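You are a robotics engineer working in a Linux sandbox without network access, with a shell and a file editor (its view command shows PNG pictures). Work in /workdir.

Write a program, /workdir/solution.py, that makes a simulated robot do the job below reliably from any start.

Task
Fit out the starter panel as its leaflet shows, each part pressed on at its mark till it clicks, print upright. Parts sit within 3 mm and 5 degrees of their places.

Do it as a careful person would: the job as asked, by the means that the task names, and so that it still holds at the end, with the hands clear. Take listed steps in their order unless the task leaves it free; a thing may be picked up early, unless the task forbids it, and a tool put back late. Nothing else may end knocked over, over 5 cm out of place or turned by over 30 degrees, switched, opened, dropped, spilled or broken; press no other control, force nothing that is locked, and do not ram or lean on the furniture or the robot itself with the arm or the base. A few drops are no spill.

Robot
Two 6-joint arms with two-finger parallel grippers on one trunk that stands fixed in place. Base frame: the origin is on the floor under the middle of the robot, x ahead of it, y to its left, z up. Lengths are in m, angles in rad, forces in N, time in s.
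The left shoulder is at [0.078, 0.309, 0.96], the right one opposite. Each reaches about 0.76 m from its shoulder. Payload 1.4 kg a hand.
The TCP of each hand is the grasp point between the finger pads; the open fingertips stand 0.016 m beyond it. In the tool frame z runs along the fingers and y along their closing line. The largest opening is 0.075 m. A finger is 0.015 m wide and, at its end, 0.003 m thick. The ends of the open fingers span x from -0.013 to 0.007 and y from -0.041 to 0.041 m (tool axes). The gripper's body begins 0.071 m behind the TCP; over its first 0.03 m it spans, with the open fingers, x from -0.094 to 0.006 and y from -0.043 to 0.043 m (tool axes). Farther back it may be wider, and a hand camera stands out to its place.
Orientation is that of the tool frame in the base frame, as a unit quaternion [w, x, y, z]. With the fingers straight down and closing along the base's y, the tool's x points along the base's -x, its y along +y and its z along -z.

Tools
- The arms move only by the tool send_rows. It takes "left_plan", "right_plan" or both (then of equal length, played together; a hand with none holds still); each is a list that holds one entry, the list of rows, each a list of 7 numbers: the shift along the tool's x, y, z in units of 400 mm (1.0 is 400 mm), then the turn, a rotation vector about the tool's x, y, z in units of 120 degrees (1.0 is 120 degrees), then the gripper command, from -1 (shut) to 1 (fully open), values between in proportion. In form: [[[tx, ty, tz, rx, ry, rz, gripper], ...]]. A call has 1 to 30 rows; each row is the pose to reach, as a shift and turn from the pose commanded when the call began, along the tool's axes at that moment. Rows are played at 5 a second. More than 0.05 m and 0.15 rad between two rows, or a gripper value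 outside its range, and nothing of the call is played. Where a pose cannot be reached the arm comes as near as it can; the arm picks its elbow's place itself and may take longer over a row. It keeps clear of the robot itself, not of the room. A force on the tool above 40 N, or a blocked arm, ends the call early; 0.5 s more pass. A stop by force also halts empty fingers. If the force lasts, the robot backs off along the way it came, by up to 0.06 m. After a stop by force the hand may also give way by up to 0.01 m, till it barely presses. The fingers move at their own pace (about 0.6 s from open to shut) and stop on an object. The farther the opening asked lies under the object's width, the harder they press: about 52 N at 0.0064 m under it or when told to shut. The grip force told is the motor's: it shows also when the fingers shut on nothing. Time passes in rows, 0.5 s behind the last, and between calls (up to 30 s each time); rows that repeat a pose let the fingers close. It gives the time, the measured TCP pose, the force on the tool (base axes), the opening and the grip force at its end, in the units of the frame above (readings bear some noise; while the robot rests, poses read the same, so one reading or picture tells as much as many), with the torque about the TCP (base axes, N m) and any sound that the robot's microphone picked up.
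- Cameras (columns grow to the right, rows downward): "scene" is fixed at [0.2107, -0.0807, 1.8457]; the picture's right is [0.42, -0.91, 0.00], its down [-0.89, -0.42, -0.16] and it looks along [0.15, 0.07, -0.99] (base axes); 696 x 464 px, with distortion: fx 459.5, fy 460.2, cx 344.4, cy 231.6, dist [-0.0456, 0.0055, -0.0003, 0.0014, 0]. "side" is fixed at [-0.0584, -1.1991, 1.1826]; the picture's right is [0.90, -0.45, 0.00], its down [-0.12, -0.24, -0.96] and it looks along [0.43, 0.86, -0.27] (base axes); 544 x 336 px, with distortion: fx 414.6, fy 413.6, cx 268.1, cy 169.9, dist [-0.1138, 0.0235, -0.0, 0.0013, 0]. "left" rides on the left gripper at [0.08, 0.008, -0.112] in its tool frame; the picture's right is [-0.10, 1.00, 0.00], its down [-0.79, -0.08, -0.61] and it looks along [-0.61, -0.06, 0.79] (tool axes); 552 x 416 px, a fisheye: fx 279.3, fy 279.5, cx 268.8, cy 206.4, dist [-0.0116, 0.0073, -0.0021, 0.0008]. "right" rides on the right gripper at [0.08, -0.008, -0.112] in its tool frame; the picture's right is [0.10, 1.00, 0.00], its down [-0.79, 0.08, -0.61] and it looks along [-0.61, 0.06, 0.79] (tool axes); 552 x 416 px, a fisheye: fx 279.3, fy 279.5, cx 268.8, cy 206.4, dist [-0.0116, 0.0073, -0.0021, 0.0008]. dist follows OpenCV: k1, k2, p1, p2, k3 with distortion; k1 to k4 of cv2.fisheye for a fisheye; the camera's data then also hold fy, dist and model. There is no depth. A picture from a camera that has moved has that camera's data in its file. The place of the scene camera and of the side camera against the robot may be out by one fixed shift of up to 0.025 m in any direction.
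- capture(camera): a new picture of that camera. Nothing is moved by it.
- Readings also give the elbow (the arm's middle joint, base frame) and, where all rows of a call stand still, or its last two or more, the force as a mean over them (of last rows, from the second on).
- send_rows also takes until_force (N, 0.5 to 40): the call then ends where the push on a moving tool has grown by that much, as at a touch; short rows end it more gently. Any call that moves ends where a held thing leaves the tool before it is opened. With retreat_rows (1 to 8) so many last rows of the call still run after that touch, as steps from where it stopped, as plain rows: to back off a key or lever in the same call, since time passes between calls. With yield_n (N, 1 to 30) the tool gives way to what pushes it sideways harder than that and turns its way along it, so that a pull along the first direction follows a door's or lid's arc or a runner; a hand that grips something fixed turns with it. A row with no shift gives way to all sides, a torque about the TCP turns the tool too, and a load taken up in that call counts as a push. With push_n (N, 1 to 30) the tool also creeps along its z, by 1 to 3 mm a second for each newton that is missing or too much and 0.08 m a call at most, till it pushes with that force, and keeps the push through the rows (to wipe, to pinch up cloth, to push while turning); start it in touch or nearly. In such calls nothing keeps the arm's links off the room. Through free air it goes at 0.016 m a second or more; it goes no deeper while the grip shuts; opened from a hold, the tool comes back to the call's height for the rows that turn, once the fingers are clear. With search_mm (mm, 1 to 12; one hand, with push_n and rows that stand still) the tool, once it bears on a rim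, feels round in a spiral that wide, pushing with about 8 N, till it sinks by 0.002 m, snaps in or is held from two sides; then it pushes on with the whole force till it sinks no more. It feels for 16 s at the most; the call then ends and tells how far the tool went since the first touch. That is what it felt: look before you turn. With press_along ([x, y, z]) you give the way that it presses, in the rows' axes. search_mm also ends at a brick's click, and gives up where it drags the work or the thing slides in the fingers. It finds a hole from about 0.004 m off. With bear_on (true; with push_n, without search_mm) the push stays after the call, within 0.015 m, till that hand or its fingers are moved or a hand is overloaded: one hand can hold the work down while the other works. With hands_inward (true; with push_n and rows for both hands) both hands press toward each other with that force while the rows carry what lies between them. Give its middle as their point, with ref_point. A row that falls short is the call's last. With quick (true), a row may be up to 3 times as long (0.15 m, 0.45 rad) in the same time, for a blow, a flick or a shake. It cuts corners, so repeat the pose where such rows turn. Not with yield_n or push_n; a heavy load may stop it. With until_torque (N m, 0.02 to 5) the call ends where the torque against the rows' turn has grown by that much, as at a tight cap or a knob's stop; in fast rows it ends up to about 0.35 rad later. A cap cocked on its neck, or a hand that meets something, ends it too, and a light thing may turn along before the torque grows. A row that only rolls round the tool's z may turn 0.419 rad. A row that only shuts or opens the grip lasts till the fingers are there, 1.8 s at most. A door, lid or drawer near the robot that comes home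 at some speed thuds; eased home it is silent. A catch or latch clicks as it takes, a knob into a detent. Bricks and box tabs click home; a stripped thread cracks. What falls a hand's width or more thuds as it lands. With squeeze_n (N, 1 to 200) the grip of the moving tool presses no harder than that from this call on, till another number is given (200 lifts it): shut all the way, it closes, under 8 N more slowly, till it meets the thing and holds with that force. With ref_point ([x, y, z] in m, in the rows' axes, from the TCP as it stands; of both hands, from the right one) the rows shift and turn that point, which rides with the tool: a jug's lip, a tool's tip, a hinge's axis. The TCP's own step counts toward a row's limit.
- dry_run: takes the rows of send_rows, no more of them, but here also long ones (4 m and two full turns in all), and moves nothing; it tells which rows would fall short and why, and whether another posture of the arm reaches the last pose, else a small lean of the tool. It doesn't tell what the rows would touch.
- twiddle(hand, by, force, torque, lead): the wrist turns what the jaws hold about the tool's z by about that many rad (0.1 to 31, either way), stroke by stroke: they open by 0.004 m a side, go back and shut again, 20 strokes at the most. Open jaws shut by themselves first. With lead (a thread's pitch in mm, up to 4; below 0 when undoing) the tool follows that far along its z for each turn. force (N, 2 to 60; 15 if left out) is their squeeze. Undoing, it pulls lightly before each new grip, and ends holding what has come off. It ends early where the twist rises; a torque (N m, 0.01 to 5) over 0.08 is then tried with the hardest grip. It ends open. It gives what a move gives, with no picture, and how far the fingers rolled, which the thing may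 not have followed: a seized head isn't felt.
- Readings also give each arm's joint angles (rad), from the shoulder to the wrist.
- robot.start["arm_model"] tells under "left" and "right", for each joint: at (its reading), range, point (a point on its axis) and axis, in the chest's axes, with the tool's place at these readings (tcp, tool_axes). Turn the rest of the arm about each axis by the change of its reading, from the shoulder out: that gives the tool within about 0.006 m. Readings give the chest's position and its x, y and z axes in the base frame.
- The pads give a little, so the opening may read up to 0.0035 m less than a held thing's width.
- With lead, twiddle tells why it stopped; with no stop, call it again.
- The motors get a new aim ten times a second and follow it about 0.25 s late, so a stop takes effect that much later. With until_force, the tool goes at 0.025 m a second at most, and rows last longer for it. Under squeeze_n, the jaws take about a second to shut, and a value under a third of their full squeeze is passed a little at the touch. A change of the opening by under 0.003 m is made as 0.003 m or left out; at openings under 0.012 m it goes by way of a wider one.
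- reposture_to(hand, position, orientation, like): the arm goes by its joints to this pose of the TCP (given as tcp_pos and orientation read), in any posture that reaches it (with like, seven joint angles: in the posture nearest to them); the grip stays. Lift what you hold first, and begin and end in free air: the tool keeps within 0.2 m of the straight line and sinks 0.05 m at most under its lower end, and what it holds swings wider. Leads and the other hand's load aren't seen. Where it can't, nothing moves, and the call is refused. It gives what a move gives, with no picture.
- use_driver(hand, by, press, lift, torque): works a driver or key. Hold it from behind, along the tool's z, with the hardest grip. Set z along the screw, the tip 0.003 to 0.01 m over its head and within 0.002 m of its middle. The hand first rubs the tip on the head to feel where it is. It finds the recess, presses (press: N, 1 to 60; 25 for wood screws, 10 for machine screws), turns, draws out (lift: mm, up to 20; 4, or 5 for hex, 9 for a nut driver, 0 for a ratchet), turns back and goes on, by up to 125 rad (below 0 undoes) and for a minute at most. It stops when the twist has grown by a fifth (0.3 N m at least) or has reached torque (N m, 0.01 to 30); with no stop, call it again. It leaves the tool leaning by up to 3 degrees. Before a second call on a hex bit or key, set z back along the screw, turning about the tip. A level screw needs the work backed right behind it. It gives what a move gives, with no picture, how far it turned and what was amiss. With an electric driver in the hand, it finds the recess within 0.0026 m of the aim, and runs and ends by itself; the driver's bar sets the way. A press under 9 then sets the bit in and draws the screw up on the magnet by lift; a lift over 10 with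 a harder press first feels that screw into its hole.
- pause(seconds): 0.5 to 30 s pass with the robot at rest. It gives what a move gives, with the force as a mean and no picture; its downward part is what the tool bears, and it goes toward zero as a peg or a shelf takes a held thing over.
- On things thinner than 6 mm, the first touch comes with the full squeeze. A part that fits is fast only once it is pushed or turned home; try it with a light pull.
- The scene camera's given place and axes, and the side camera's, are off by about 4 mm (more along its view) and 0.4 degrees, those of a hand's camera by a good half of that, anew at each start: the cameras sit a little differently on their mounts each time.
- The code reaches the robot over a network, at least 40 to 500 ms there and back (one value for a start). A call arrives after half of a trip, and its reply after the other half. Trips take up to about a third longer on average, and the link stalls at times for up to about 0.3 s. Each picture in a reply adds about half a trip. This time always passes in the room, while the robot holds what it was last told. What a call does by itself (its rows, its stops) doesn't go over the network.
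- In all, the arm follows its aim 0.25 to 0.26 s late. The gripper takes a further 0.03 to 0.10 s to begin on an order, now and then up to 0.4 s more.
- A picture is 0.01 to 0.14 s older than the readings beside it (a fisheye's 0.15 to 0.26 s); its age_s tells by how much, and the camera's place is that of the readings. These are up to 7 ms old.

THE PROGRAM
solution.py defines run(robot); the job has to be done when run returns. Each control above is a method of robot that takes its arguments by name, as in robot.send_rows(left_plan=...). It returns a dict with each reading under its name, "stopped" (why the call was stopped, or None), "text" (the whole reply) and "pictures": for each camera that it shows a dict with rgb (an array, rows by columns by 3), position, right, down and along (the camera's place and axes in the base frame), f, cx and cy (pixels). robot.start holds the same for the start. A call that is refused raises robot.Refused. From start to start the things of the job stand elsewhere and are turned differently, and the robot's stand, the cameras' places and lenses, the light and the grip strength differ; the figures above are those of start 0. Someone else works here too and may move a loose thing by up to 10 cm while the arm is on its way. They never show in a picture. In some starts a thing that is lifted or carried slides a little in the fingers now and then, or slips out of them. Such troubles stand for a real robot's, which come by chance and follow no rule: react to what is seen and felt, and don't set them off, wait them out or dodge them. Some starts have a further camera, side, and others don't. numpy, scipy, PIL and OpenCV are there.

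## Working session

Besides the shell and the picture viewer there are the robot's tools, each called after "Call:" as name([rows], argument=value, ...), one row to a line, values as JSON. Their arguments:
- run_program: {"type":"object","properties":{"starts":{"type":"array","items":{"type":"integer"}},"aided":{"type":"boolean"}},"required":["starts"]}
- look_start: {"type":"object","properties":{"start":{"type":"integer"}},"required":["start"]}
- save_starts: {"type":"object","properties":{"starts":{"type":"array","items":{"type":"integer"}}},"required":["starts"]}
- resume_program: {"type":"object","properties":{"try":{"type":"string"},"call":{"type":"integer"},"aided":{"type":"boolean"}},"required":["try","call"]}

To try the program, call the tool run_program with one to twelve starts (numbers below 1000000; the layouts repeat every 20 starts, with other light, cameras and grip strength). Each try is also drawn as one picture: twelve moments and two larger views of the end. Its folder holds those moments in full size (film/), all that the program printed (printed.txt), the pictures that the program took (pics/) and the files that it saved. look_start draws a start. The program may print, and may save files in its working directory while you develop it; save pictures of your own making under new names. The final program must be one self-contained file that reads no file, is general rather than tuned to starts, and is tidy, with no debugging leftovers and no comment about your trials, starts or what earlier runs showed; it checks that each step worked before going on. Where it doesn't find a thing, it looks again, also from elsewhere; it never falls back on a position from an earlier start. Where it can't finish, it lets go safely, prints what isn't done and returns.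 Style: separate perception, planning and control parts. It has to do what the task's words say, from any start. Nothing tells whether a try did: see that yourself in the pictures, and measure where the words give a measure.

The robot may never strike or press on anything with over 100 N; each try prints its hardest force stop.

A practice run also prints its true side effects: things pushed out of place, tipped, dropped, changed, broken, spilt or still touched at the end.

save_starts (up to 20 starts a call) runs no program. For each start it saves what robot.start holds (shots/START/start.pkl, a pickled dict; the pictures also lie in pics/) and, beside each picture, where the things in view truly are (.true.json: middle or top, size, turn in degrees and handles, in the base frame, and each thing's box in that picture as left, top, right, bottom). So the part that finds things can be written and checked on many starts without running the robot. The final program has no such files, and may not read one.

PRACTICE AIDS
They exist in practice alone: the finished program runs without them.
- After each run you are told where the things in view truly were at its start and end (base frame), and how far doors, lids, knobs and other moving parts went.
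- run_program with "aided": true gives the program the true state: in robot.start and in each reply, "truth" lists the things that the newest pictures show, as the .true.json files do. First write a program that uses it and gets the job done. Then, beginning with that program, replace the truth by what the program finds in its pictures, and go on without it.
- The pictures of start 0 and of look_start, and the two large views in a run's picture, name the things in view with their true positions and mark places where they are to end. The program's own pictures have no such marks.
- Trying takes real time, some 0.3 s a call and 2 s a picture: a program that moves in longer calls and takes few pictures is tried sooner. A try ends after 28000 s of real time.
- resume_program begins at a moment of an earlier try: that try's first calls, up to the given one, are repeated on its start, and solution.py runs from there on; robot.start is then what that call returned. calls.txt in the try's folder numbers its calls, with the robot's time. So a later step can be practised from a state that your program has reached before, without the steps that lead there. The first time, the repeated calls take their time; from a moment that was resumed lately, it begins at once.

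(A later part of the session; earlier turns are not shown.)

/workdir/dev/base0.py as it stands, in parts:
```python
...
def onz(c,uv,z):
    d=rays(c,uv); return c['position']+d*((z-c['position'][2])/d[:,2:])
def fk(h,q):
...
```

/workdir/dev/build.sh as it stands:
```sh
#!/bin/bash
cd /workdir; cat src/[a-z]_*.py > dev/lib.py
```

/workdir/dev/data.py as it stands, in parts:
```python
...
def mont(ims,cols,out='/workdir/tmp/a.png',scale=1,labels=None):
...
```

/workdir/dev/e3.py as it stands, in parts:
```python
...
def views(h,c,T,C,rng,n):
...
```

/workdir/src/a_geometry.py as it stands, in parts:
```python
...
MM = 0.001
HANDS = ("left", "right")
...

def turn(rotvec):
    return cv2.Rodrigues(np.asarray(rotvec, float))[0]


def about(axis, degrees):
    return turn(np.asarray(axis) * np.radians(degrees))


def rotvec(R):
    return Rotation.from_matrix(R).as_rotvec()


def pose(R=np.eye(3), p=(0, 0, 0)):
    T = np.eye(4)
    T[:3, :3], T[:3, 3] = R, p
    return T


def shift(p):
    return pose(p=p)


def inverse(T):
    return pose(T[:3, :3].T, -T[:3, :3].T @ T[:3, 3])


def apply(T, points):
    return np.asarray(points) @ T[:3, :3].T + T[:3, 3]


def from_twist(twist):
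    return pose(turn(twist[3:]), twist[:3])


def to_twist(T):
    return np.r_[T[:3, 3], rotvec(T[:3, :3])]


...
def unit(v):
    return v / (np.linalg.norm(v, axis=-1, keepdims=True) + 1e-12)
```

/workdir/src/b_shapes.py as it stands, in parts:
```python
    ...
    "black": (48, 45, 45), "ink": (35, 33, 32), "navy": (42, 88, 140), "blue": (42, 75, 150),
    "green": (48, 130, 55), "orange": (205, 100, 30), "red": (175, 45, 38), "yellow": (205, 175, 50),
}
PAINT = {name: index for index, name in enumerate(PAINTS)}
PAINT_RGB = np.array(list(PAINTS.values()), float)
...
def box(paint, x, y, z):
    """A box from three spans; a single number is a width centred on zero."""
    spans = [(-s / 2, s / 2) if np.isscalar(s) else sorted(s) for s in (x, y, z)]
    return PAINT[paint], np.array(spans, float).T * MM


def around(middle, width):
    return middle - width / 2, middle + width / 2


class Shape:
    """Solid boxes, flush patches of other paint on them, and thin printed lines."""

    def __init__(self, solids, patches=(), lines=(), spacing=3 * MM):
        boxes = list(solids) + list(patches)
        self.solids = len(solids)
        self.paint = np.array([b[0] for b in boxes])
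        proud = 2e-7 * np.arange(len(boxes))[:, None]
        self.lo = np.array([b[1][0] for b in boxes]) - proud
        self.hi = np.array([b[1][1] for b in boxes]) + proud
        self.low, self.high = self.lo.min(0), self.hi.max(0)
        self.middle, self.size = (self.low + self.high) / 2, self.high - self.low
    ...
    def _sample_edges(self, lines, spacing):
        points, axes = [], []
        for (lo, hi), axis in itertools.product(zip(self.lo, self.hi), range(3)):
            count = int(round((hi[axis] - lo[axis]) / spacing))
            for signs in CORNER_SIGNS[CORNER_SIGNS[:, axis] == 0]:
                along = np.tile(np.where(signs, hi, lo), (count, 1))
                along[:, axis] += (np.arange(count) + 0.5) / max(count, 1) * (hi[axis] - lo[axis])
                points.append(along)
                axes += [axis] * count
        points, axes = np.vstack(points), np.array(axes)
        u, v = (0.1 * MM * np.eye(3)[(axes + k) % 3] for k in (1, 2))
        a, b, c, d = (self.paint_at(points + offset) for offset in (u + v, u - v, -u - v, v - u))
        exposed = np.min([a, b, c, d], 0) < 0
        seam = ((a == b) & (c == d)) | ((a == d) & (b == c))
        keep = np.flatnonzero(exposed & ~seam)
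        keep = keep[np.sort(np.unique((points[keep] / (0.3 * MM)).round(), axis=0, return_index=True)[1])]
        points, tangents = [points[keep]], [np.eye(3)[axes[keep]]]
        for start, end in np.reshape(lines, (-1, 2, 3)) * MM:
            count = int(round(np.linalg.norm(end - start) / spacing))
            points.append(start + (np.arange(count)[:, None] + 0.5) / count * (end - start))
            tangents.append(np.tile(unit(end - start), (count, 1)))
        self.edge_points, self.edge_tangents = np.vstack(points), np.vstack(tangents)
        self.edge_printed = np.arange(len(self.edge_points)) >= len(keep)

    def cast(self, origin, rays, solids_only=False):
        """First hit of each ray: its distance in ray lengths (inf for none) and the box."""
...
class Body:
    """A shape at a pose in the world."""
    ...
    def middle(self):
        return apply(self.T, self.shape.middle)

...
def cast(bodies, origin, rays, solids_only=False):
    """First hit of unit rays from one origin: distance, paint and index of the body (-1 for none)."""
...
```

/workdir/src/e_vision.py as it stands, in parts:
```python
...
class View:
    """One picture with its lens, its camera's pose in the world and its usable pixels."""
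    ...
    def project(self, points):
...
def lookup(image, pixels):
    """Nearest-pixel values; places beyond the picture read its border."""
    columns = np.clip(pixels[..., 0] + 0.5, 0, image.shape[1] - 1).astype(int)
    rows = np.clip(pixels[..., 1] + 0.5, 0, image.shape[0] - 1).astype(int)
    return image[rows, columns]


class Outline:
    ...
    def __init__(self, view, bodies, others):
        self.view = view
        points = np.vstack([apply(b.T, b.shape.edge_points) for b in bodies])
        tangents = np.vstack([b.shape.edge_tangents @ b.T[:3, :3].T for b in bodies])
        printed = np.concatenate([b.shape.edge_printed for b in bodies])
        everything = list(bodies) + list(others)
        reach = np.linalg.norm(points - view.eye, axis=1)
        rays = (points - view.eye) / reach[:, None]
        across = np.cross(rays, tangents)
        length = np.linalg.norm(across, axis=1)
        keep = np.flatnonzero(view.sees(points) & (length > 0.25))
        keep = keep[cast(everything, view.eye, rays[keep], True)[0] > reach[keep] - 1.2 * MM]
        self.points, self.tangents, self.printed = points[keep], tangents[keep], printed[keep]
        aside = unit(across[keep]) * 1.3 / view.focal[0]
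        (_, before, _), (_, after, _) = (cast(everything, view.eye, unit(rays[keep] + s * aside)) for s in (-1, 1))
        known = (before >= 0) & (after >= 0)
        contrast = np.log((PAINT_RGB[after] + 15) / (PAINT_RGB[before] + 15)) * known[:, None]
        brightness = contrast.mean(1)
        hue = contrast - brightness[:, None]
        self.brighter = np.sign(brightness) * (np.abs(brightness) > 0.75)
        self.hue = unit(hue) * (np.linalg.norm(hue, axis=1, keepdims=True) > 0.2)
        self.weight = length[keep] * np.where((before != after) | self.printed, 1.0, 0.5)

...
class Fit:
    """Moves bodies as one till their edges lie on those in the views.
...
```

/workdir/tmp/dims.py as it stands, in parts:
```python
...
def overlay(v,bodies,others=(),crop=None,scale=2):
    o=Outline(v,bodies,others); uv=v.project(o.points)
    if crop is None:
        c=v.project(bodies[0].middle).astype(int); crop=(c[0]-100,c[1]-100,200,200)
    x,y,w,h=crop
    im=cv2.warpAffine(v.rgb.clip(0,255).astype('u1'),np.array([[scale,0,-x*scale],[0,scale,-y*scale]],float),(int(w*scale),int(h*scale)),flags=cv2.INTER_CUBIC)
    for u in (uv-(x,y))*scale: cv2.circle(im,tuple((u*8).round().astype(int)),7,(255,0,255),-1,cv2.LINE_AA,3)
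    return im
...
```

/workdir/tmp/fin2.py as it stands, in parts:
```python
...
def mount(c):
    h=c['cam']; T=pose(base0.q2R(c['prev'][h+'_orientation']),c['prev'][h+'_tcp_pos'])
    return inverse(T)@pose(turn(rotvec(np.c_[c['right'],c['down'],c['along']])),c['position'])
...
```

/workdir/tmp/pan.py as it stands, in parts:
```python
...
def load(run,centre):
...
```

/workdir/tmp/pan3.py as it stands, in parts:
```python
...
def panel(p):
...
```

View /workdir/tmp/a.png

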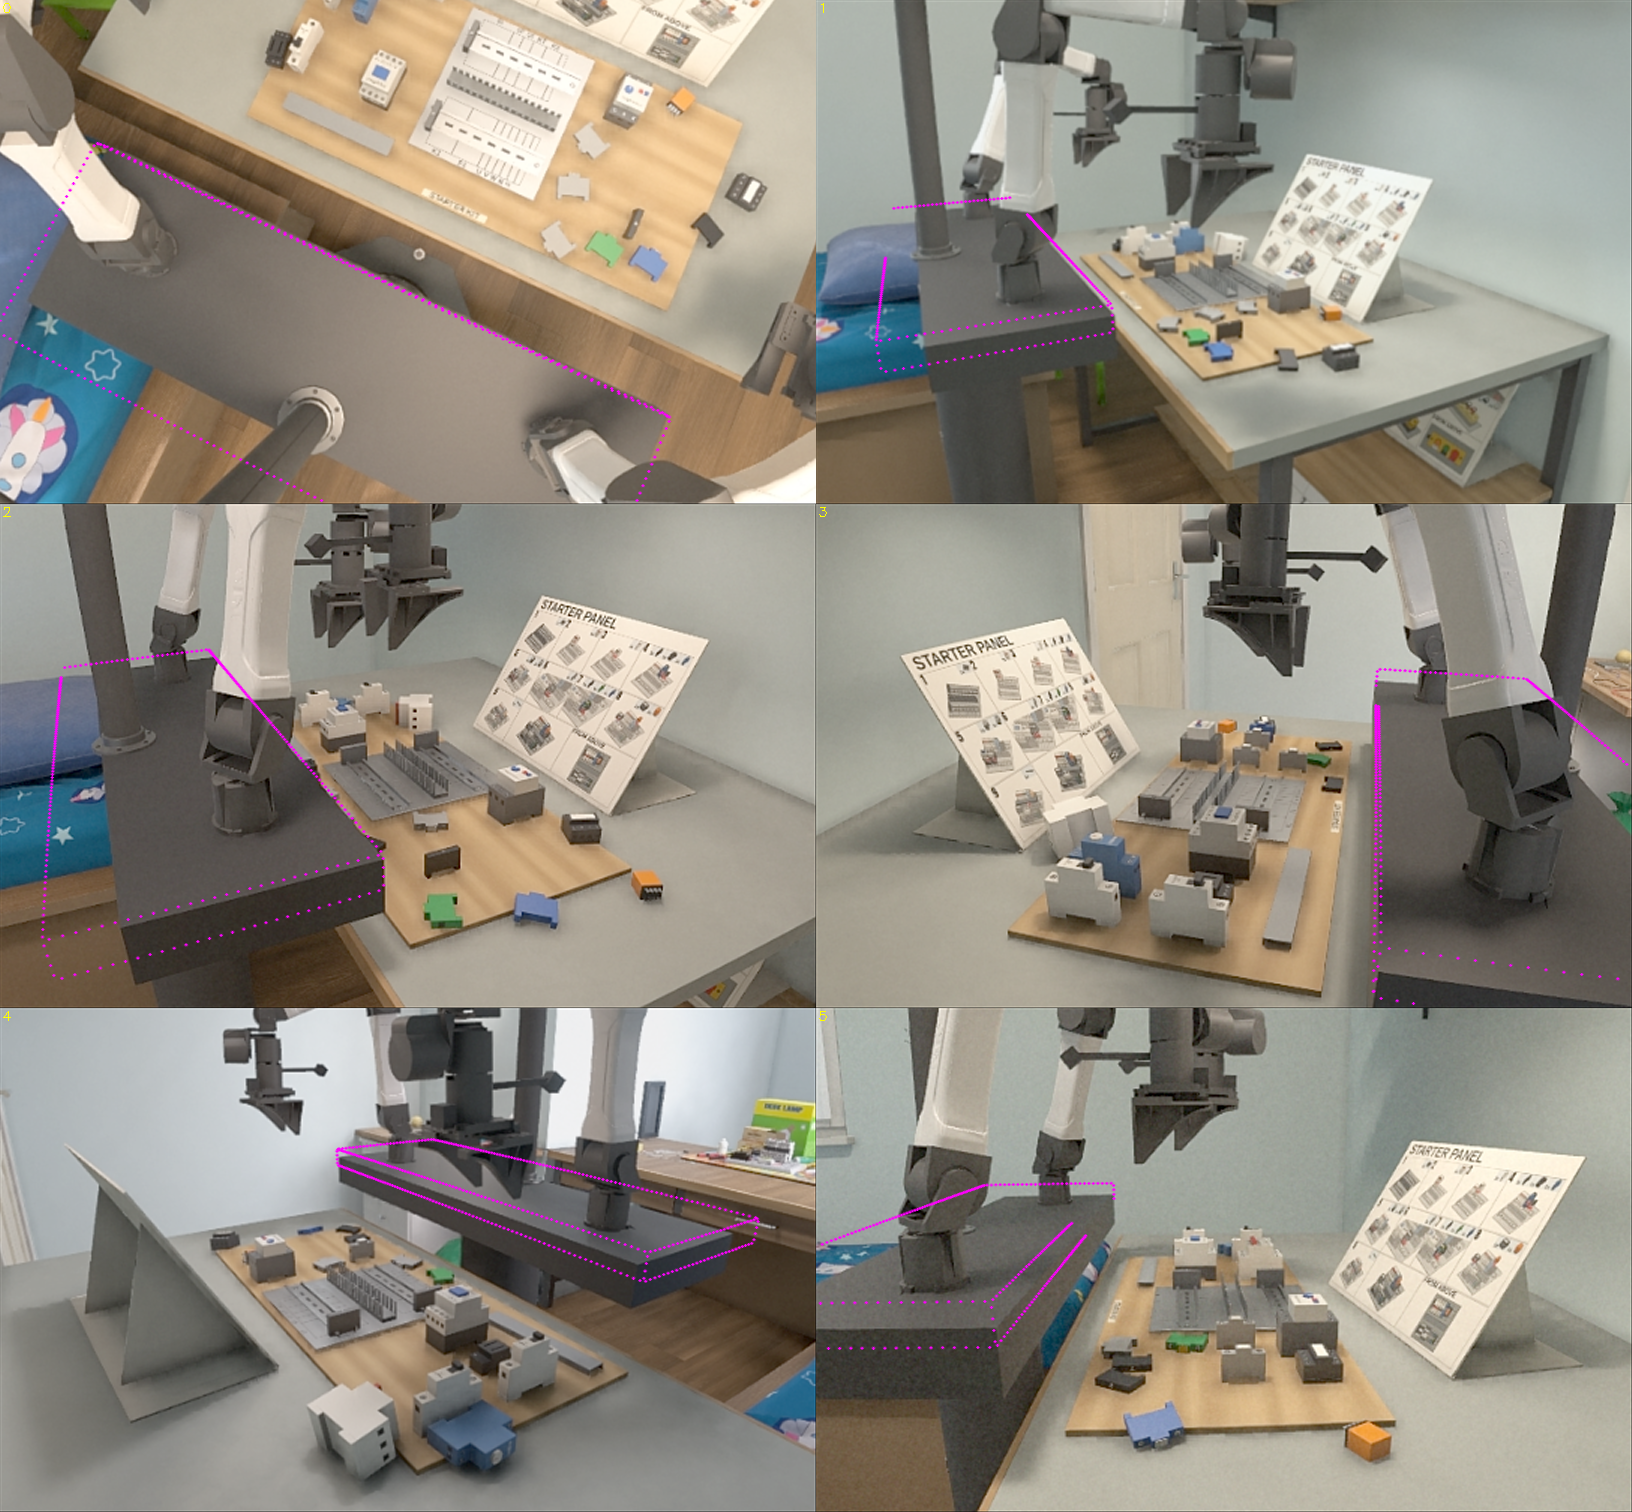

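```bash
cd /workdir && python - <<'E'
s=open('src/b_shapes.py').read()
s=s.replace('''    """Solid boxes, flush patches of other paint on them, and thin printed lines."""

    def __init__(self, solids, patches=(), lines=(), spacing=3 * MM):''','''    """Solid boxes, flush patches of other paint on them, and thin printed lines."""

    def __init__(self, solids, patches=(), lines=(), spacing=3 * MM):''')
s=s.replace('''"yellow": (205, 175, 50),
}''','''"yellow": (205, 175, 50),
    "paper": (225, 210, 190), "unknown": (110, 105, 100),
}''')
s=s.replace('''        keep = np.flatnonzero(exposed & ~seam)''','''        keep = np.flatnonzero(exposed & ~seam & (np.max([a, b, c, d], 0) != PAINT["unknown"]))''')
open('src/b_shapes.py','w').write(s)
s=open('src/e_vision.py').read()
s=s.replace('''known = (before >= 0) & (after >= 0)''','''known = (np.minimum(before, after) >= 0) & (np.maximum(before, after) != PAINT["unknown"])''')
s=s.replace('''        return np.array(picture''','''        return np.array(picture''')
open('src/e_vision.py','w').write(s)
s=open('src/a_geometry.py').read()
s=s.replace('''def turn(rotvec):
    return cv2.Rodrigues(np.asarray(rotvec, float))[0]''','''def turn(vector):
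    return cv2.Rodrigues(np.asarray(vector, float))[0]''')
open('src/a_geometry.py','w').write(s)
E
cat > src/c_kit.py <<'E'


# =============================================================================
# The kit.  The world frame is the panel's: the origin in the middle of the plate's
# face, x to the right along the rails, y towards the leaflet, z up.  A part's frame
# is the same when it sits upright, with the origin under its middle.
# =============================================================================

RAIL_Y, RAIL_SEAT = 72, 1
BOARD_Z, TABLE_Z = -4 * MM, -13 * MM
SIDES = (-1, 1)


class Kind:
    """A kind of part; a symmetric one is the same when turned half round about its z."""

    def __init__(self, name, solids, patches=(), symmetric=True):
        self.name, self.shape, self.symmetric = name, Shape(solids, patches), symmetric


def rail_body(paint, width, length, height):
    """A housing on two feet that straddle the rail."""
    return [box(paint, width, length, (6.5, height))] + [
        box(paint, width, (side * 18, side * length / 2), (0, 6.5)) for side in SIDES]


def wire_holes(places, length, height, size):
    return [box("ink", around(x, size), (side * length / 2, side * (length / 2 - 1)), around(height, size))
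            for x in places for side in SIDES]


def breaker(name, poles, toggle):
    width = 17.65 * len(poles)
    return Kind(name,
                rail_body("white", width, 80, 46) + [
                    box("white", width, 44.6, (46, 67.2)), box(toggle, width - 5.3, (-14.6, -7.1), (67.2, 73.7))],
                wire_holes(poles, 80, 34.5, 7.5) + [box("slate", around(x, 9.5), (-16.5, 1), (66, 67.2)) for x in poles],
                symmetric=False)


def terminal(paint, label):
    return Kind(paint + " terminal", rail_body(paint, 11.9, 50, 36) + [box(paint, 11.9, 17.8, (36, 42.3))],
                [box(label, 10, 12.6, (41, 42.3))])


WIDE_BREAKER = breaker("wide breaker", (-17.7, 0, 17.7), "red")
NARROW_BREAKER = breaker("narrow breaker", (0,), "black")
TIMER = Kind("timer",
             rail_body("navy", 21.8, 80, 46) + [
                 box("navy", 21.8, 44.6, (46, 67.2)), box("white", 13, around(7.5, 13), (67.2, 70.5))],
             wire_holes((-5, 5), 80, 36, 6), symmetric=False)
CONTACTOR = Kind("contactor",
                 rail_body("black", 44.8, 76, 29.9) + [
                     box("light", 44.8, 76, (29.9, 53.9)), box("light", 44.8, 45.9, (53.9, 74)),
                     box("blue", 24, 17.5, (74, 78.8))],
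                 wire_holes((-16.6, -5.5, 5.5, 16.6), 76, 43, 6), symmetric=False)
OVERLOAD = Kind("overload relay",
                rail_body("slate", 44.8, 72, 47.7) + [
                    box("light", 44.8, 42, (47.7, 70)), box("blue", around(-11, 12), around(3, 12), (70, 72.8)),
                    box("red", around(6.7, 7), around(7.6, 7), (70, 72.8)),
                    box("blue", around(15.4, 7), around(7.6, 7), (70, 72.8))],
                symmetric=False)
SOCKET = Kind("relay socket", rail_body("black", 26.9, 58, 19.8) + [box("black", 26.9, 32, (19.8, 29.9))])
CONTACT_BLOCK = Kind("contact block", [box("black", 43.9, 46, (0, 23.8)), box("black", 43.9, 19.8, (23.8, 32.3))],
                     [box("white", 35, 12.7, (31, 32.3))])
RELAY = Kind("orange relay", [box("orange", 20.7, 27, (9.9, 41)), box("black", 20.7, 27, (6.2, 9.9))] + [
    box("unknown", around(side * 6.2, 1), 20, (0, 6.2)) for side in SIDES])
GREY_TERMINAL, BLUE_TERMINAL = terminal("grey", "white"), terminal("blue", "white")
GREEN_TERMINAL = terminal("green", "yellow")
END_STOP = Kind("end stop", rail_body("black", 9.5, 48, 32.4))
COVER = Kind("duct cover", [box("duct", 190, 29, (5.5, 7))] + [
    box("duct", 190, (side * 13.1, side * 14.5), (0, 5.5)) for side in SIDES])


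def seat(x, y, z=RAIL_SEAT):
    return shift(np.array([x, y, z]) * MM)


# The leaflet's parts in its order, each with its place on the panel.
STEPS = [
    (WIDE_BREAKER, seat(-57.8, RAIL_Y)),
    (NARROW_BREAKER, seat(-22.0, RAIL_Y)), (NARROW_BREAKER, seat(-3.8, RAIL_Y)),
    (TIMER, seat(16.7, RAIL_Y)), (SOCKET, seat(41.8, RAIL_Y)), (END_STOP, seat(60.7, RAIL_Y)),
    (CONTACTOR, seat(-61.8, -RAIL_Y)), (OVERLOAD, seat(-16.2, -RAIL_Y)),
    (GREY_TERMINAL, seat(12.9, -RAIL_Y)), (GREY_TERMINAL, seat(25.5, -RAIL_Y)), (GREY_TERMINAL, seat(38.1, -RAIL_Y)),
    (BLUE_TERMINAL, seat(50.7, -RAIL_Y)), (GREEN_TERMINAL, seat(63.3, -RAIL_Y)), (END_STOP, seat(74.6, -RAIL_Y)),
    (CONTACT_BLOCK, seat(-61.8, -RAIL_Y, RAIL_SEAT + 74)), (RELAY, seat(41.8, RAIL_Y, RAIL_SEAT + 23.8)),
    (COVER, seat(0, 0, 23.5)),
]

MARKS = {1: (-84.1, -31.1, -13.0, 5.3, 28.0, 55.6, 65.6), -1: (-84.0, -38.9, 6.7, 19.4, 31.9, 44.5, 57.2, 69.6, 79.7)}


def panel_shape():
    """The plate with its printed marks, two rails with their fixed stops, and the toothed duct."""
    solids = [box("steel", 219, 251.2, (-4, 0)), box("slate", 190, 24.6, (0, 1.5))]
    patches, lines = [], []
    for side in SIDES:
        y, marks = side * RAIL_Y, MARKS[side]
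        solids += [box("steel", 200, around(y, 26.4), (0, 0.9)), box("black", (-94.4, -84.8), around(y, 47.5), (1, 33.2)),
                   box("slate", 190, (side * 11, side * 12.3), (0, 9)),
                   box("unknown", 190, (side * 11, side * 12.3), (9, 29))]
        patches += [box("ink", around(-62.1 + 25 * k, 13.7), around(y, 5), (0.5, 0.9)) for k in range(6)]
        for edge in SIDES:
            solids += [box("steel", 200, (y + edge * 12.4, y + edge * 13.2), (0, 6.3)),
                       box("steel", 200, (y + edge * 12.4, y + edge * 17.3), (6.3, 7.3))]
            lines += [((marks[0], y + edge * 41.7, 0), (marks[-1], y + edge * 41.7, 0))]
            lines += [((x, y + edge * 20, 0), (x, y + edge * 40, 0)) for x in marks]
    return Shape(solids, patches, lines, spacing=5 * MM)


PANEL = Body(panel_shape(), pose())
BOARD = Body(Shape([box("wood", 727, (-192.5, 128), (-13, -4))], spacing=12 * MM), pose())
TABLE = Body(Shape([box("table", 3000, 3000, (-60, -13))], spacing=10), pose())
LEAFLET = Body(Shape([box("paper", (-135, 310), (0, 60), (0, 310))], spacing=20 * MM),
               pose(about(X, -30), (0, 0.172, TABLE_Z)))
E
cat > src/d_robot.py <<'E'


# =============================================================================
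# The robot's kinematics and hull, in its own base frame.  All take batches.
# =============================================================================

JOINT_LOW = np.array([-2.583, -1.536, 0.5, -1.536, 0.035, -2.059])
JOINT_HIGH = np.array([3.019, 2.059, 2.9, 1.536, 3.107, 2.059])
PARKED = np.array([-0.6, 0.05, 1.6, 1.3, 1.57, 0.0])
FULL_GAP = 0.075
SHOULDER_BEAM = Shape([box("black", (-80, 160), 900, (830, 885))], spacing=1)


def spin(axis, angles):
    """Rotations about the x (0), y (1) or z (2) axis."""
    R = np.zeros(np.shape(angles) + (3, 3))
    a, b = (axis + 1) % 3, (axis + 2) % 3
    R[..., axis, axis] = 1
    R[..., a, a] = R[..., b, b] = np.cos(angles)
    R[..., b, a] = np.sin(angles)
    R[..., a, b] = -R[..., b, a]
    return R


class Kinematics:
    """A yaw joint, three pitch joints, a side swing and a roll."""

    OFFSET, UPPER_ARM, FOREARM, FOREARM_BEND, WRIST = 0.02, 0.264, 0.25224, 0.24017, 0.074
    TCP = np.array([0.044, 0, 0.1664])

    def __init__(self, hand):
        self.sign = 1 if hand == "right" else -1
        self.foot = np.array([0.06, -0.3 * self.sign, 0.96])

    def chain(self, q):
        """The tool's pose, and a point on the axis and the axis of each joint."""
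        q = np.moveaxis(np.asarray(q, float), -1, 0)
        yaw = spin(2, self.sign * q[0])
        shoulder = self.foot + self.OFFSET * yaw[..., 0]
        elbow = shoulder + self.UPPER_ARM * (yaw @ spin(1, q[1]))[..., 2]
        wrist = elbow + self.FOREARM * (yaw @ spin(1, q[1] + q[2] - self.FOREARM_BEND))[..., 2]
        pitched = yaw @ spin(1, q[1] + q[2] + q[3])
        swing = wrist + self.WRIST * pitched[..., 2]
        R = pitched @ spin(0, self.sign * (q[4] - np.pi / 2)) @ spin(2, self.sign * q[5])
        T = np.zeros(R.shape[:-2] + (4, 4))
        T[..., :3, :3], T[..., :3, 3], T[..., 3, 3] = R, swing + R @ self.TCP, 1
        points = np.stack([self.foot + 0 * shoulder, shoulder, elbow, wrist, swing, swing], -2)
        axes = np.stack([self.sign * yaw[..., 2]] + [yaw[..., 1]] * 3
                        + [self.sign * pitched[..., 0], self.sign * R[..., 2]], -2)
        return T, points, axes

    def forward(self, q):
        return self.chain(q)[0]

    def backward(self, T):
        """Joint angles for tool poses; they lie outside the joints' ranges where a pose is out of reach."""
        R = T[..., :3, :3]
        x, y, z = np.moveaxis(T[..., :3, 3] - R @ self.TCP - self.foot, -1, 0)
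        yaw = np.arctan2(y, x)
        R = spin(2, -yaw) @ R
        pitch = np.arctan2(R[..., 0, 2], R[..., 2, 2]) % (2 * np.pi)
        swing = np.arcsin(np.clip(-R[..., 1, 2], -1, 1))
        roll = np.arctan2(R[..., 1, 0], R[..., 1, 1])
        out, up = np.hypot(x, y) - self.OFFSET - self.WRIST * np.sin(pitch), z - self.WRIST * np.cos(pitch)
        a, b = self.UPPER_ARM, self.FOREARM
        bend = np.arccos(np.clip((out ** 2 + up ** 2 - a ** 2 - b ** 2) / (2 * a * b), -1, 1))
        lean = np.arctan2(out, up) - np.arctan2(b * np.sin(bend), a + b * np.cos(bend))
        elbow = bend + self.FOREARM_BEND
        return np.stack([self.sign * yaw, lean, elbow, pitch - lean - elbow,
                         np.pi / 2 + self.sign * swing, self.sign * roll], -1)

    def jacobian(self, q, point):
        """Velocity of a point (given in the tool frame) and the tool's spin, for each joint."""
        T, points, axes = self.chain(q)
        lever = (T[..., :3, :3] @ point + T[..., :3, 3])[..., None, :] - points
        return np.swapaxes(np.concatenate([np.cross(axes, lever), axes], -1), -1, -2)

    def weight_torques(self, q):
        """Roughly the torque (N m) that the arm's own weight puts on each joint."""
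        T, points, axes = self.chain(q)
        hand = T[..., :3, :3] @ (-0.044, 0, -0.09) + T[..., :3, 3]
        torques = 0
        for place, weight, joints in ((hand, 10, 6), (points[..., 3, :], 13, 3), (points[..., 2, :], 12, 2)):
            torques = torques - weight * np.cross(axes, place[..., None, :] - points)[..., 2] * (np.arange(6) < joints)
        return torques

    def link_spheres(self, q):
        """Centres and radii of spheres round the wrist and the forearm."""
        _, points, axes = self.chain(q)
        elbow, wrist, swing = (points[..., k, :] for k in (2, 3, 4))
        centres = [swing - 0.04 * self.sign * axes[..., 4, :], wrist, 0.75 * wrist + 0.25 * elbow, (wrist + elbow) / 2]
        return np.stack(centres, -2), np.array([0.04, 0.045, 0.045, 0.045])


def joint_slack(q):
    """How far (rad) the joints are from the nearest end of their ranges."""
    return np.minimum(q - JOINT_LOW, JOINT_HIGH - q).min(-1)


# A finger in sections, from its tip up: tool z, its span in tool x and its thickness (mm).
FINGER_SECTIONS = np.array([(16, -5, 6, 3), (-11, -31, 6, 6.4), (-32, -52, 6, 15.5), (-46, -94, 6, 22), (-64, -94, 6, 24)])


def finger_corners(side, gap):
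    """The corners of each stretch of one finger, in the tool frame."""
    rings = np.array([[(x, side * (gap / MM / 2 + y), z) for x in (back, front) for y in (0, thickness)]
                      for z, back, front, thickness in FINGER_SECTIONS]) * MM
    return [np.vstack(pair) for pair in zip(rings, rings[1:])]


def hand_spheres():
    """Spheres that fill the shut hand: centres, radii, and the finger (-1, 1, or 0 for none) each moves with."""
    spheres = [(x, y, -74, 13, 0) for x in (-83, -57, -31, -5) for y in (-33, -11, 11, 33)]
    spheres += [(-44, 0, z, 34, 0) for z in (-110, -138, -166)] + [(84, 0, -117, 22, 0), (35, 0, -112, 10, 0)]
    for z in (14.5, 9, 2, -6, -15, -26, -38, -53):
        back, front, thickness = (np.interp(-z, -FINGER_SECTIONS[:, 0], FINGER_SECTIONS[:, k]) for k in (1, 2, 3))
        radius = thickness / 2
        count = int(np.ceil((front - back - thickness) / max(7, 1.3 * radius))) + 1
        spheres += [(x, side * radius, z, radius, side)
                    for x in np.linspace(back + 1.4 * radius, front - radius, count) for side in SIDES]
    spheres = np.array(spheres, float)
    return spheres[:, :3] * MM, spheres[:, 3] * MM, spheres[:, 4]


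HAND_CENTRES, HAND_RADII, HAND_SIDES = hand_spheres()
E
cat > src/f_calibration.py <<'E'


# =============================================================================
# Perception: where the panel is, and where the arms truly are
# =============================================================================

def camera_pose(picture):
    return pose(turn(rotvec(np.c_[picture["right"], picture["down"], picture["along"]])), picture["position"])


def contrast_maps(rgb, usable, cell):
    """Local contrast in brightness and in warmth of colour, for a map with cells of this size."""
    level = np.log(rgb.astype(np.float32) + 15)
    usable = usable.astype(np.float32)
    maps = []
    for values, reach in ((0.6 * level.mean(2), 0.02), (level[..., 0] - level[..., 2], 0.05)):
        mean = cv2.GaussianBlur(values * usable, (0, 0), reach / cell)
        mean /= cv2.GaussianBlur(usable, (0, 0), reach / cell) + 1e-6
        maps.append(np.clip(values - mean, -0.3, 0.3) * usable)
    return np.dstack(maps)


def search_panel(view, reach, heights, yaws, cell=6 * MM):
    """Where the panel on its board matches a view best, by the pattern seen from above: (score, pose)."""
    def grid(half):
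        return np.dstack(np.meshgrid(np.arange(-half, half + 1), np.arange(-half, half + 1), [0])) * cell

    half, slack = int(0.42 / cell), int(reach / cell)
    eye = 100 * Z
    paints = cast([PANEL, BOARD, TABLE], eye, unit(grid(half).reshape(-1, 3) - eye))[1]
    pattern = PAINT_RGB[paints].reshape(2 * half + 1, -1, 3)
    pattern = contrast_maps(pattern, np.ones(pattern.shape[:2]), cell)
    best = (0.0, pose())
    for height in heights:
        pixels = view.project(grid(half + slack) + height * Z).astype(np.float32)
        usable = lookup(view.usable, pixels)
        seen = contrast_maps(cv2.remap(cv2.blur(view.rgb, (3, 3)), pixels, None, cv2.INTER_LINEAR), usable, cell)
        for yaw in yaws:
            turned = cv2.warpAffine(pattern, cv2.getRotationMatrix2D((half, half), -float(yaw), 1), pattern.shape[:2])
            _, score, _, place = cv2.minMaxLoc(cv2.matchTemplate(seen, turned, cv2.TM_CCORR) / (turned ** 2).sum())
            if score > best[0]:
                best = (score, pose(about(Z, yaw), (*(np.array(place) - slack) * cell, height)))
    return best


def find_fingertips(views, mount):
    """Where the open fingers' tips are in the camera's frame: they are dark in all of the views."""
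    view = views[0]
    silhouette = np.percentile([v.rgb.max(2) for v in views], 85, axis=0)
    pixels = []
    for tip in Calibration.FINGERTIPS:
        u, v = view.project(apply(view.T @ inverse(mount), tip)).round().astype(int)
        window = cv2.resize(silhouette[v - 20:v + 20, u - 20:u + 20], None, fx=4, fy=4)
        _, labels = cv2.connectedComponents((window < np.percentile(window, [3, 70]).mean()).astype(np.uint8))
        rows, columns = np.nonzero(labels == np.bincount(labels[-1], minlength=2)[1:].argmax() + 1)
        end = rows < rows.min() + 16
        pixels.append((np.array([columns[end].mean(), rows[end].mean()]) - 81.5) / 4 + (u, v))
    to_tool = mount[:3, :3] @ view.T[:3, :3].T
    rays = view.rays(pixels) @ to_tool.T
    rays /= rays[:, 2:]
    tips = mount[:3, 3] + rays * np.ptp(Calibration.FINGERTIPS[:, 1]) / np.ptp(rays[:, 1])
    if np.abs(tips - Calibration.FINGERTIPS).max() < 9 * MM:
        return apply(inverse(mount), tips)
    return None


class Calibration:
    """Learns from sightings of the panel how an arm's joint readings place its hand in the world.

    The unknowns, six of each: the robot's place, the joints' zeros, the camera's seat on the hand, the
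    joints' sag under weight and their play."""

    SIGMA = np.array([0.03, 0.03, 0.03, 0.003, 0.003, 0.02] + [0.03] * 6 + [0.003] * 3 + [0.006] * 3
                     + [1e-4, 0.002, 0.003, 0.01, 0.01, 0.01] + [0.004] * 6)
    NOISE = np.diag([0.8 * MM] * 3 + [0.003] * 3) ** 2
    FINGERTIPS = np.array([(5, -39, 15.5), (5, 39, 15.5)]) * MM

    def __init__(self, kinematics, base, mount):
        self.kinematics, self.first_base, self.first_mount = kinematics, base, mount
        self.base, self.mount = base, mount
        self.values, self.covariance = np.zeros(30), np.diag(self.SIGMA ** 2)
        self.sightings, self.fingertips = [], None

    def _loads(self, q, drift):
        torques = self.kinematics.weight_torques(q)
        resting = np.tanh(torques / 0.08)
        return torques, resting - (1 - np.abs(resting)) * drift

    def true_angles(self, q, drift=0):
        """`drift` tells for each joint (-1 to 1) which way it last moved."""
        torques, play = self._loads(q, drift)
        return q + self.values[6:12] + self.values[18:24] * torques + self.values[24:] * play

    def tool(self, q, drift=0):
        return self.base @ self.kinematics.forward(self.true_angles(q, drift))

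    def joints(self, T):
        """The readings at which the tool has these poses in the world."""
        q = self.kinematics.backward(inverse(self.base) @ T)
        return 2 * q - self.true_angles(q)

    def _sensitivity(self, q, drift):
        """Camera poses for a batch of readings, and their twists (own axes) for a change of each unknown."""
        cameras = self.tool(q, drift) @ self.mount
        to_camera = np.zeros((len(q), 6, 6))
        to_camera[:, :3, :3] = to_camera[:, 3:, 3:] = np.swapaxes(cameras[:, :3, :3], 1, 2)
        by_base = np.tile(np.eye(6), (len(q), 1, 1))
        by_mount = by_base.copy()
        by_base[:, :3, 3:] = np.cross(cameras[:, None, :3, 3], np.eye(3))
        by_joint = self.kinematics.jacobian(self.true_angles(q, drift), self.mount[:3, 3])
        by_joint = to_camera @ np.kron(np.eye(2), self.base[:3, :3]) @ by_joint
        torques, play = self._loads(q, drift)
        return cameras, np.concatenate(
            [to_camera @ by_base, by_joint, by_mount, by_joint * torques[:, None], by_joint * play[:, None]], 2)

    def doubt(self, q):
        """Covariance of the camera's pose at these readings, as a twist in its own axes."""
        slopes = self._sensitivity(q[None], 0)[1][0]
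        return slopes @ self.covariance @ slopes.T + self.NOISE

    def learn(self, q, drift, camera, information):
        """Take in one measured camera pose, with what the picture told about it."""
        self.sightings.append((q, drift, camera, np.linalg.solve(np.eye(6) + information @ self.NOISE, information)))
        self.solve()

    def solve(self):
        q, drift, seen, weights = (np.array(column) for column in zip(*self.sightings))
        for round_ in range(4):
            cameras, slopes = self._sensitivity(q, drift)
            errors = np.linalg.inv(cameras) @ seen
            errors = np.c_[errors[:, :3, 3], rotvec(errors[:, :3, :3])]
            misfit = np.einsum("ni,nij,nj->n", errors, weights, errors) * (round_ > 0)
            weighted = np.swapaxes(slopes, 1, 2) @ (weights / (1 + misfit / 12)[:, None, None])
            normal = (weighted @ slopes).sum(0) + np.diag(self.SIGMA ** -2)
            pull = np.einsum("nij,nj->i", weighted, errors) - self.values / self.SIGMA ** 2
            if self.fingertips is not None:
                for tip, due in zip(self.fingertips, apply(inverse(self.mount), self.FINGERTIPS)):
                    slope = np.c_[np.eye(3), np.cross(tip, np.eye(3))] / (0.5 * MM)
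                    normal[12:18, 12:18] += slope.T @ slope
                    pull[12:18] += slope.T @ (due - tip) / (0.5 * MM)
            self.covariance = np.linalg.inv(normal)
            self.values = self.values + self.covariance @ pull
            self.base = from_twist(self.values[:6]) @ self.first_base
            self.mount = self.first_mount @ from_twist(self.values[12:18])
E
bash dev/build.sh; cat > tmp/t_panel.py <<'E'
import sys,time; sys.path[:0]=['dev','tmp']
from dims3 import *
import base0
np.set_printoptions(suppress=True,linewidth=250,precision=3)
rng=np.random.default_rng(0)
for h in HANDS:
    K=Kinematics(h); q=PARKED+rng.normal(0,.2,(3,6)); T=K.forward(q); print(abs(T[1,:3,3]-base0.fk(h,q[1])[0]).max(),abs(K.backward(T)-q).max(), abs(K.jacobian(q[1],np.zeros(3))[:3]-np.array([(K.forward(q[1]+e*1e-6)-T[1])[:3,3]/1e-6 for e in np.eye(6)]).T).max())
print(len(HAND_RADII),len(PANEL.shape.edge_points),len(BOARD.shape.edge_points))
ims=[]
for k in range(20):
    s=pickle.load(open(f'shots/{k}/start.pkl','rb')); c=s['pictures']['scene']; t=time.time()
    W=pose(about(Z,-90),(.45,0,.74)); v=View(c,inverse(W)@camera_pose(c))
    sc,P=search_panel(v,.25,np.arange(-.1,.11,.05),range(-30,31,5),cell=.012); v.T=inverse(P)@v.T; W=W@P
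    sc,P=search_panel(v,.03,np.arange(-.04,.041,.01),range(-3,4,1)); v.T=inverse(P)@v.T; W=W@P
    f=Fit([v],[PANEL,BOARD],[TABLE],pose(),[.004,.004,.01,.003,.003,.01]); v.T=inverse(f.G)@v.T; W=W@f.G
    print(k,round(sc,2),round(f.match,2),to_twist(W),round(time.time()-t,1))
    u=v.project(np.zeros(3)).astype(int)
    ims.append(overlay(v,[BOARD,LEAFLET],crop=(u[0]-200,u[1]-190,400,340),scale=1))
mont(ims,4)
E
python tmp/t_panel.py
```

```text
Traceback (most recent call last):
  File "/workdir/tmp/t_panel.py", line 2, in <module>
    from dims3 import *
  File "/workdir/tmp/dims3.py", line 1, in <module>
    from dims import *
  File "/workdir/tmp/dims.py", line 2, in <module>
    from lib import *
  File "/workdir/dev/lib.py", line 307, in <module>
    TABLE = Body(Shape([box("table", 3000, 3000, (-60, -13))], spacing=10), pose())
                 ~~~~~^^^^^^^^^^^^^^^^^^^^^^^^^^^^^^^^^^^^^^^^^^^^^^^^^^^^
  File "/workdir/dev/lib.py", line 105, in __init__
    self._sample_edges(lines, spacing)
    ~~~~~~~~~~~~~~~~~~^^^^^^^^^^^^^^^^
  File "/workdir/dev/lib.py", line 124, in _sample_edges
    u, v = (0.1 * MM * np.eye(3)[(axes + k) % 3] for k in (1, 2))
    ^^^^
  File "/workdir/dev/lib.py", line 124, in <genexpr>
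    u, v = (0.1 * MM * np.eye(3)[(axes + k) % 3] for k in (1, 2))
                       ~~~~~~~~~^^^^^^^^^^^^^^^^
IndexError: arrays used as indices must be of integer (or boolean) type
```

View /workdir/tmp/a.png

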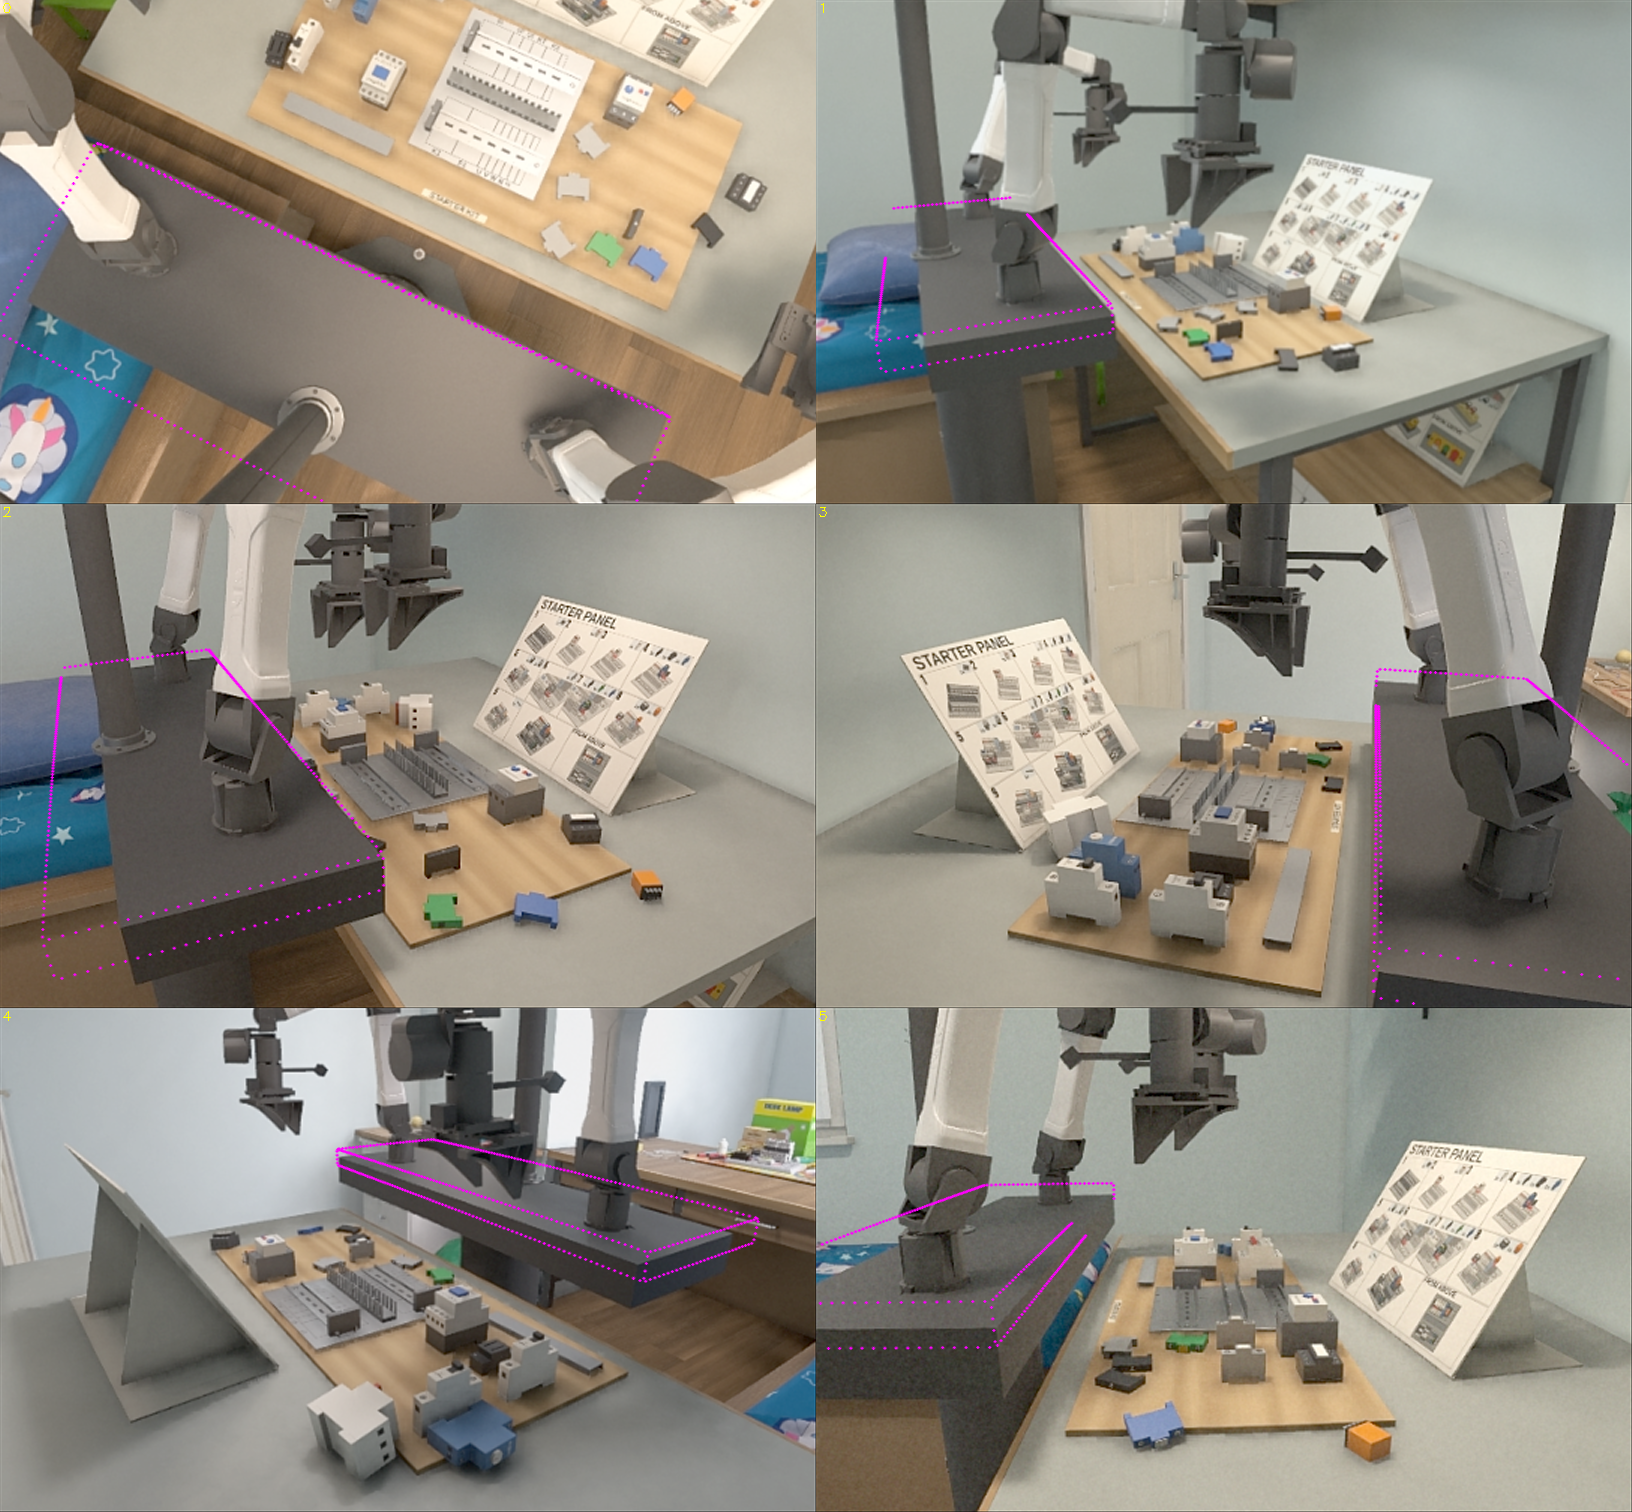

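```bash
cd /workdir && export OPENBLAS_NUM_THREADS=1 && sed -i 's/spacing=10), pose())/spacing=1), pose())/' src/c_kit.py && bash dev/build.sh && python tmp/t_panel.py
```

```text
0.0 1.3322676295501878e-15 1.8506507226678792e-07
2.220446049250313e-16 1.1102230246251565e-15 1.66772226195544e-07
101 1834 356
0 0.59 0.7 [ 0.492 -0.057  0.766 -0.     0.    -1.569] 0.5
1 0.43 0.5 [ 0.407 -0.044  0.76   0.001  0.    -1.567] 0.5
2 0.44 0.35 [ 0.383 -0.032  0.772  0.001  0.001 -1.572] 0.5
3 0.5 0.75 [ 0.387  0.105  0.751 -0.     0.    -1.568] 0.5
4 0.48 0.72 [ 0.392 -0.008  0.754 -0.    -0.    -1.57 ] 0.5
5 0.49 0.62 [ 0.45   0.053  0.752  0.     0.    -1.567] 0.4
6 0.46 0.48 [ 0.442  0.05   0.76   0.    -0.001 -1.57 ] 0.5
7 0.44 0.43 [ 0.393  0.116  0.762  0.     0.    -1.566] 0.5
8 0.44 0.55 [ 0.396 -0.007  0.755 -0.     0.    -1.569] 0.4
9 0.45 0.49 [ 0.38   0.009  0.752 -0.     0.001 -1.574] 0.5
10 0.48 0.6 [ 0.439 -0.054  0.749 -0.     0.    -1.582] 0.6
11 0.44 0.44 [ 0.387 -0.001  0.761 -0.     0.001 -1.572] 0.6
12 0.49 0.59 [ 0.392 -0.011  0.753  0.     0.    -1.569] 0.7
13 0.47 0.81 [ 0.434 -0.058  0.748 -0.    -0.    -1.566] 0.6
14 0.47 0.39 [ 0.392  0.034  0.777 -0.     0.    -1.558] 0.5
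15 0.59 0.76 [ 0.484 -0.003  0.75  -0.     0.    -1.567] 0.5
16 0.47 0.75 [ 0.483  0.009  0.751 -0.     0.    -1.574] 0.5
17 0.4 0.38 [ 0.394  0.062  0.761  0.     0.002 -1.57 ] 0.5
18 0.51 0.72 [ 0.437 -0.058  0.764  0.    -0.    -1.568] 0.5
19 0.42 0.6 [ 0.399 -0.046  0.753  0.     0.    -1.568] 0.5
```

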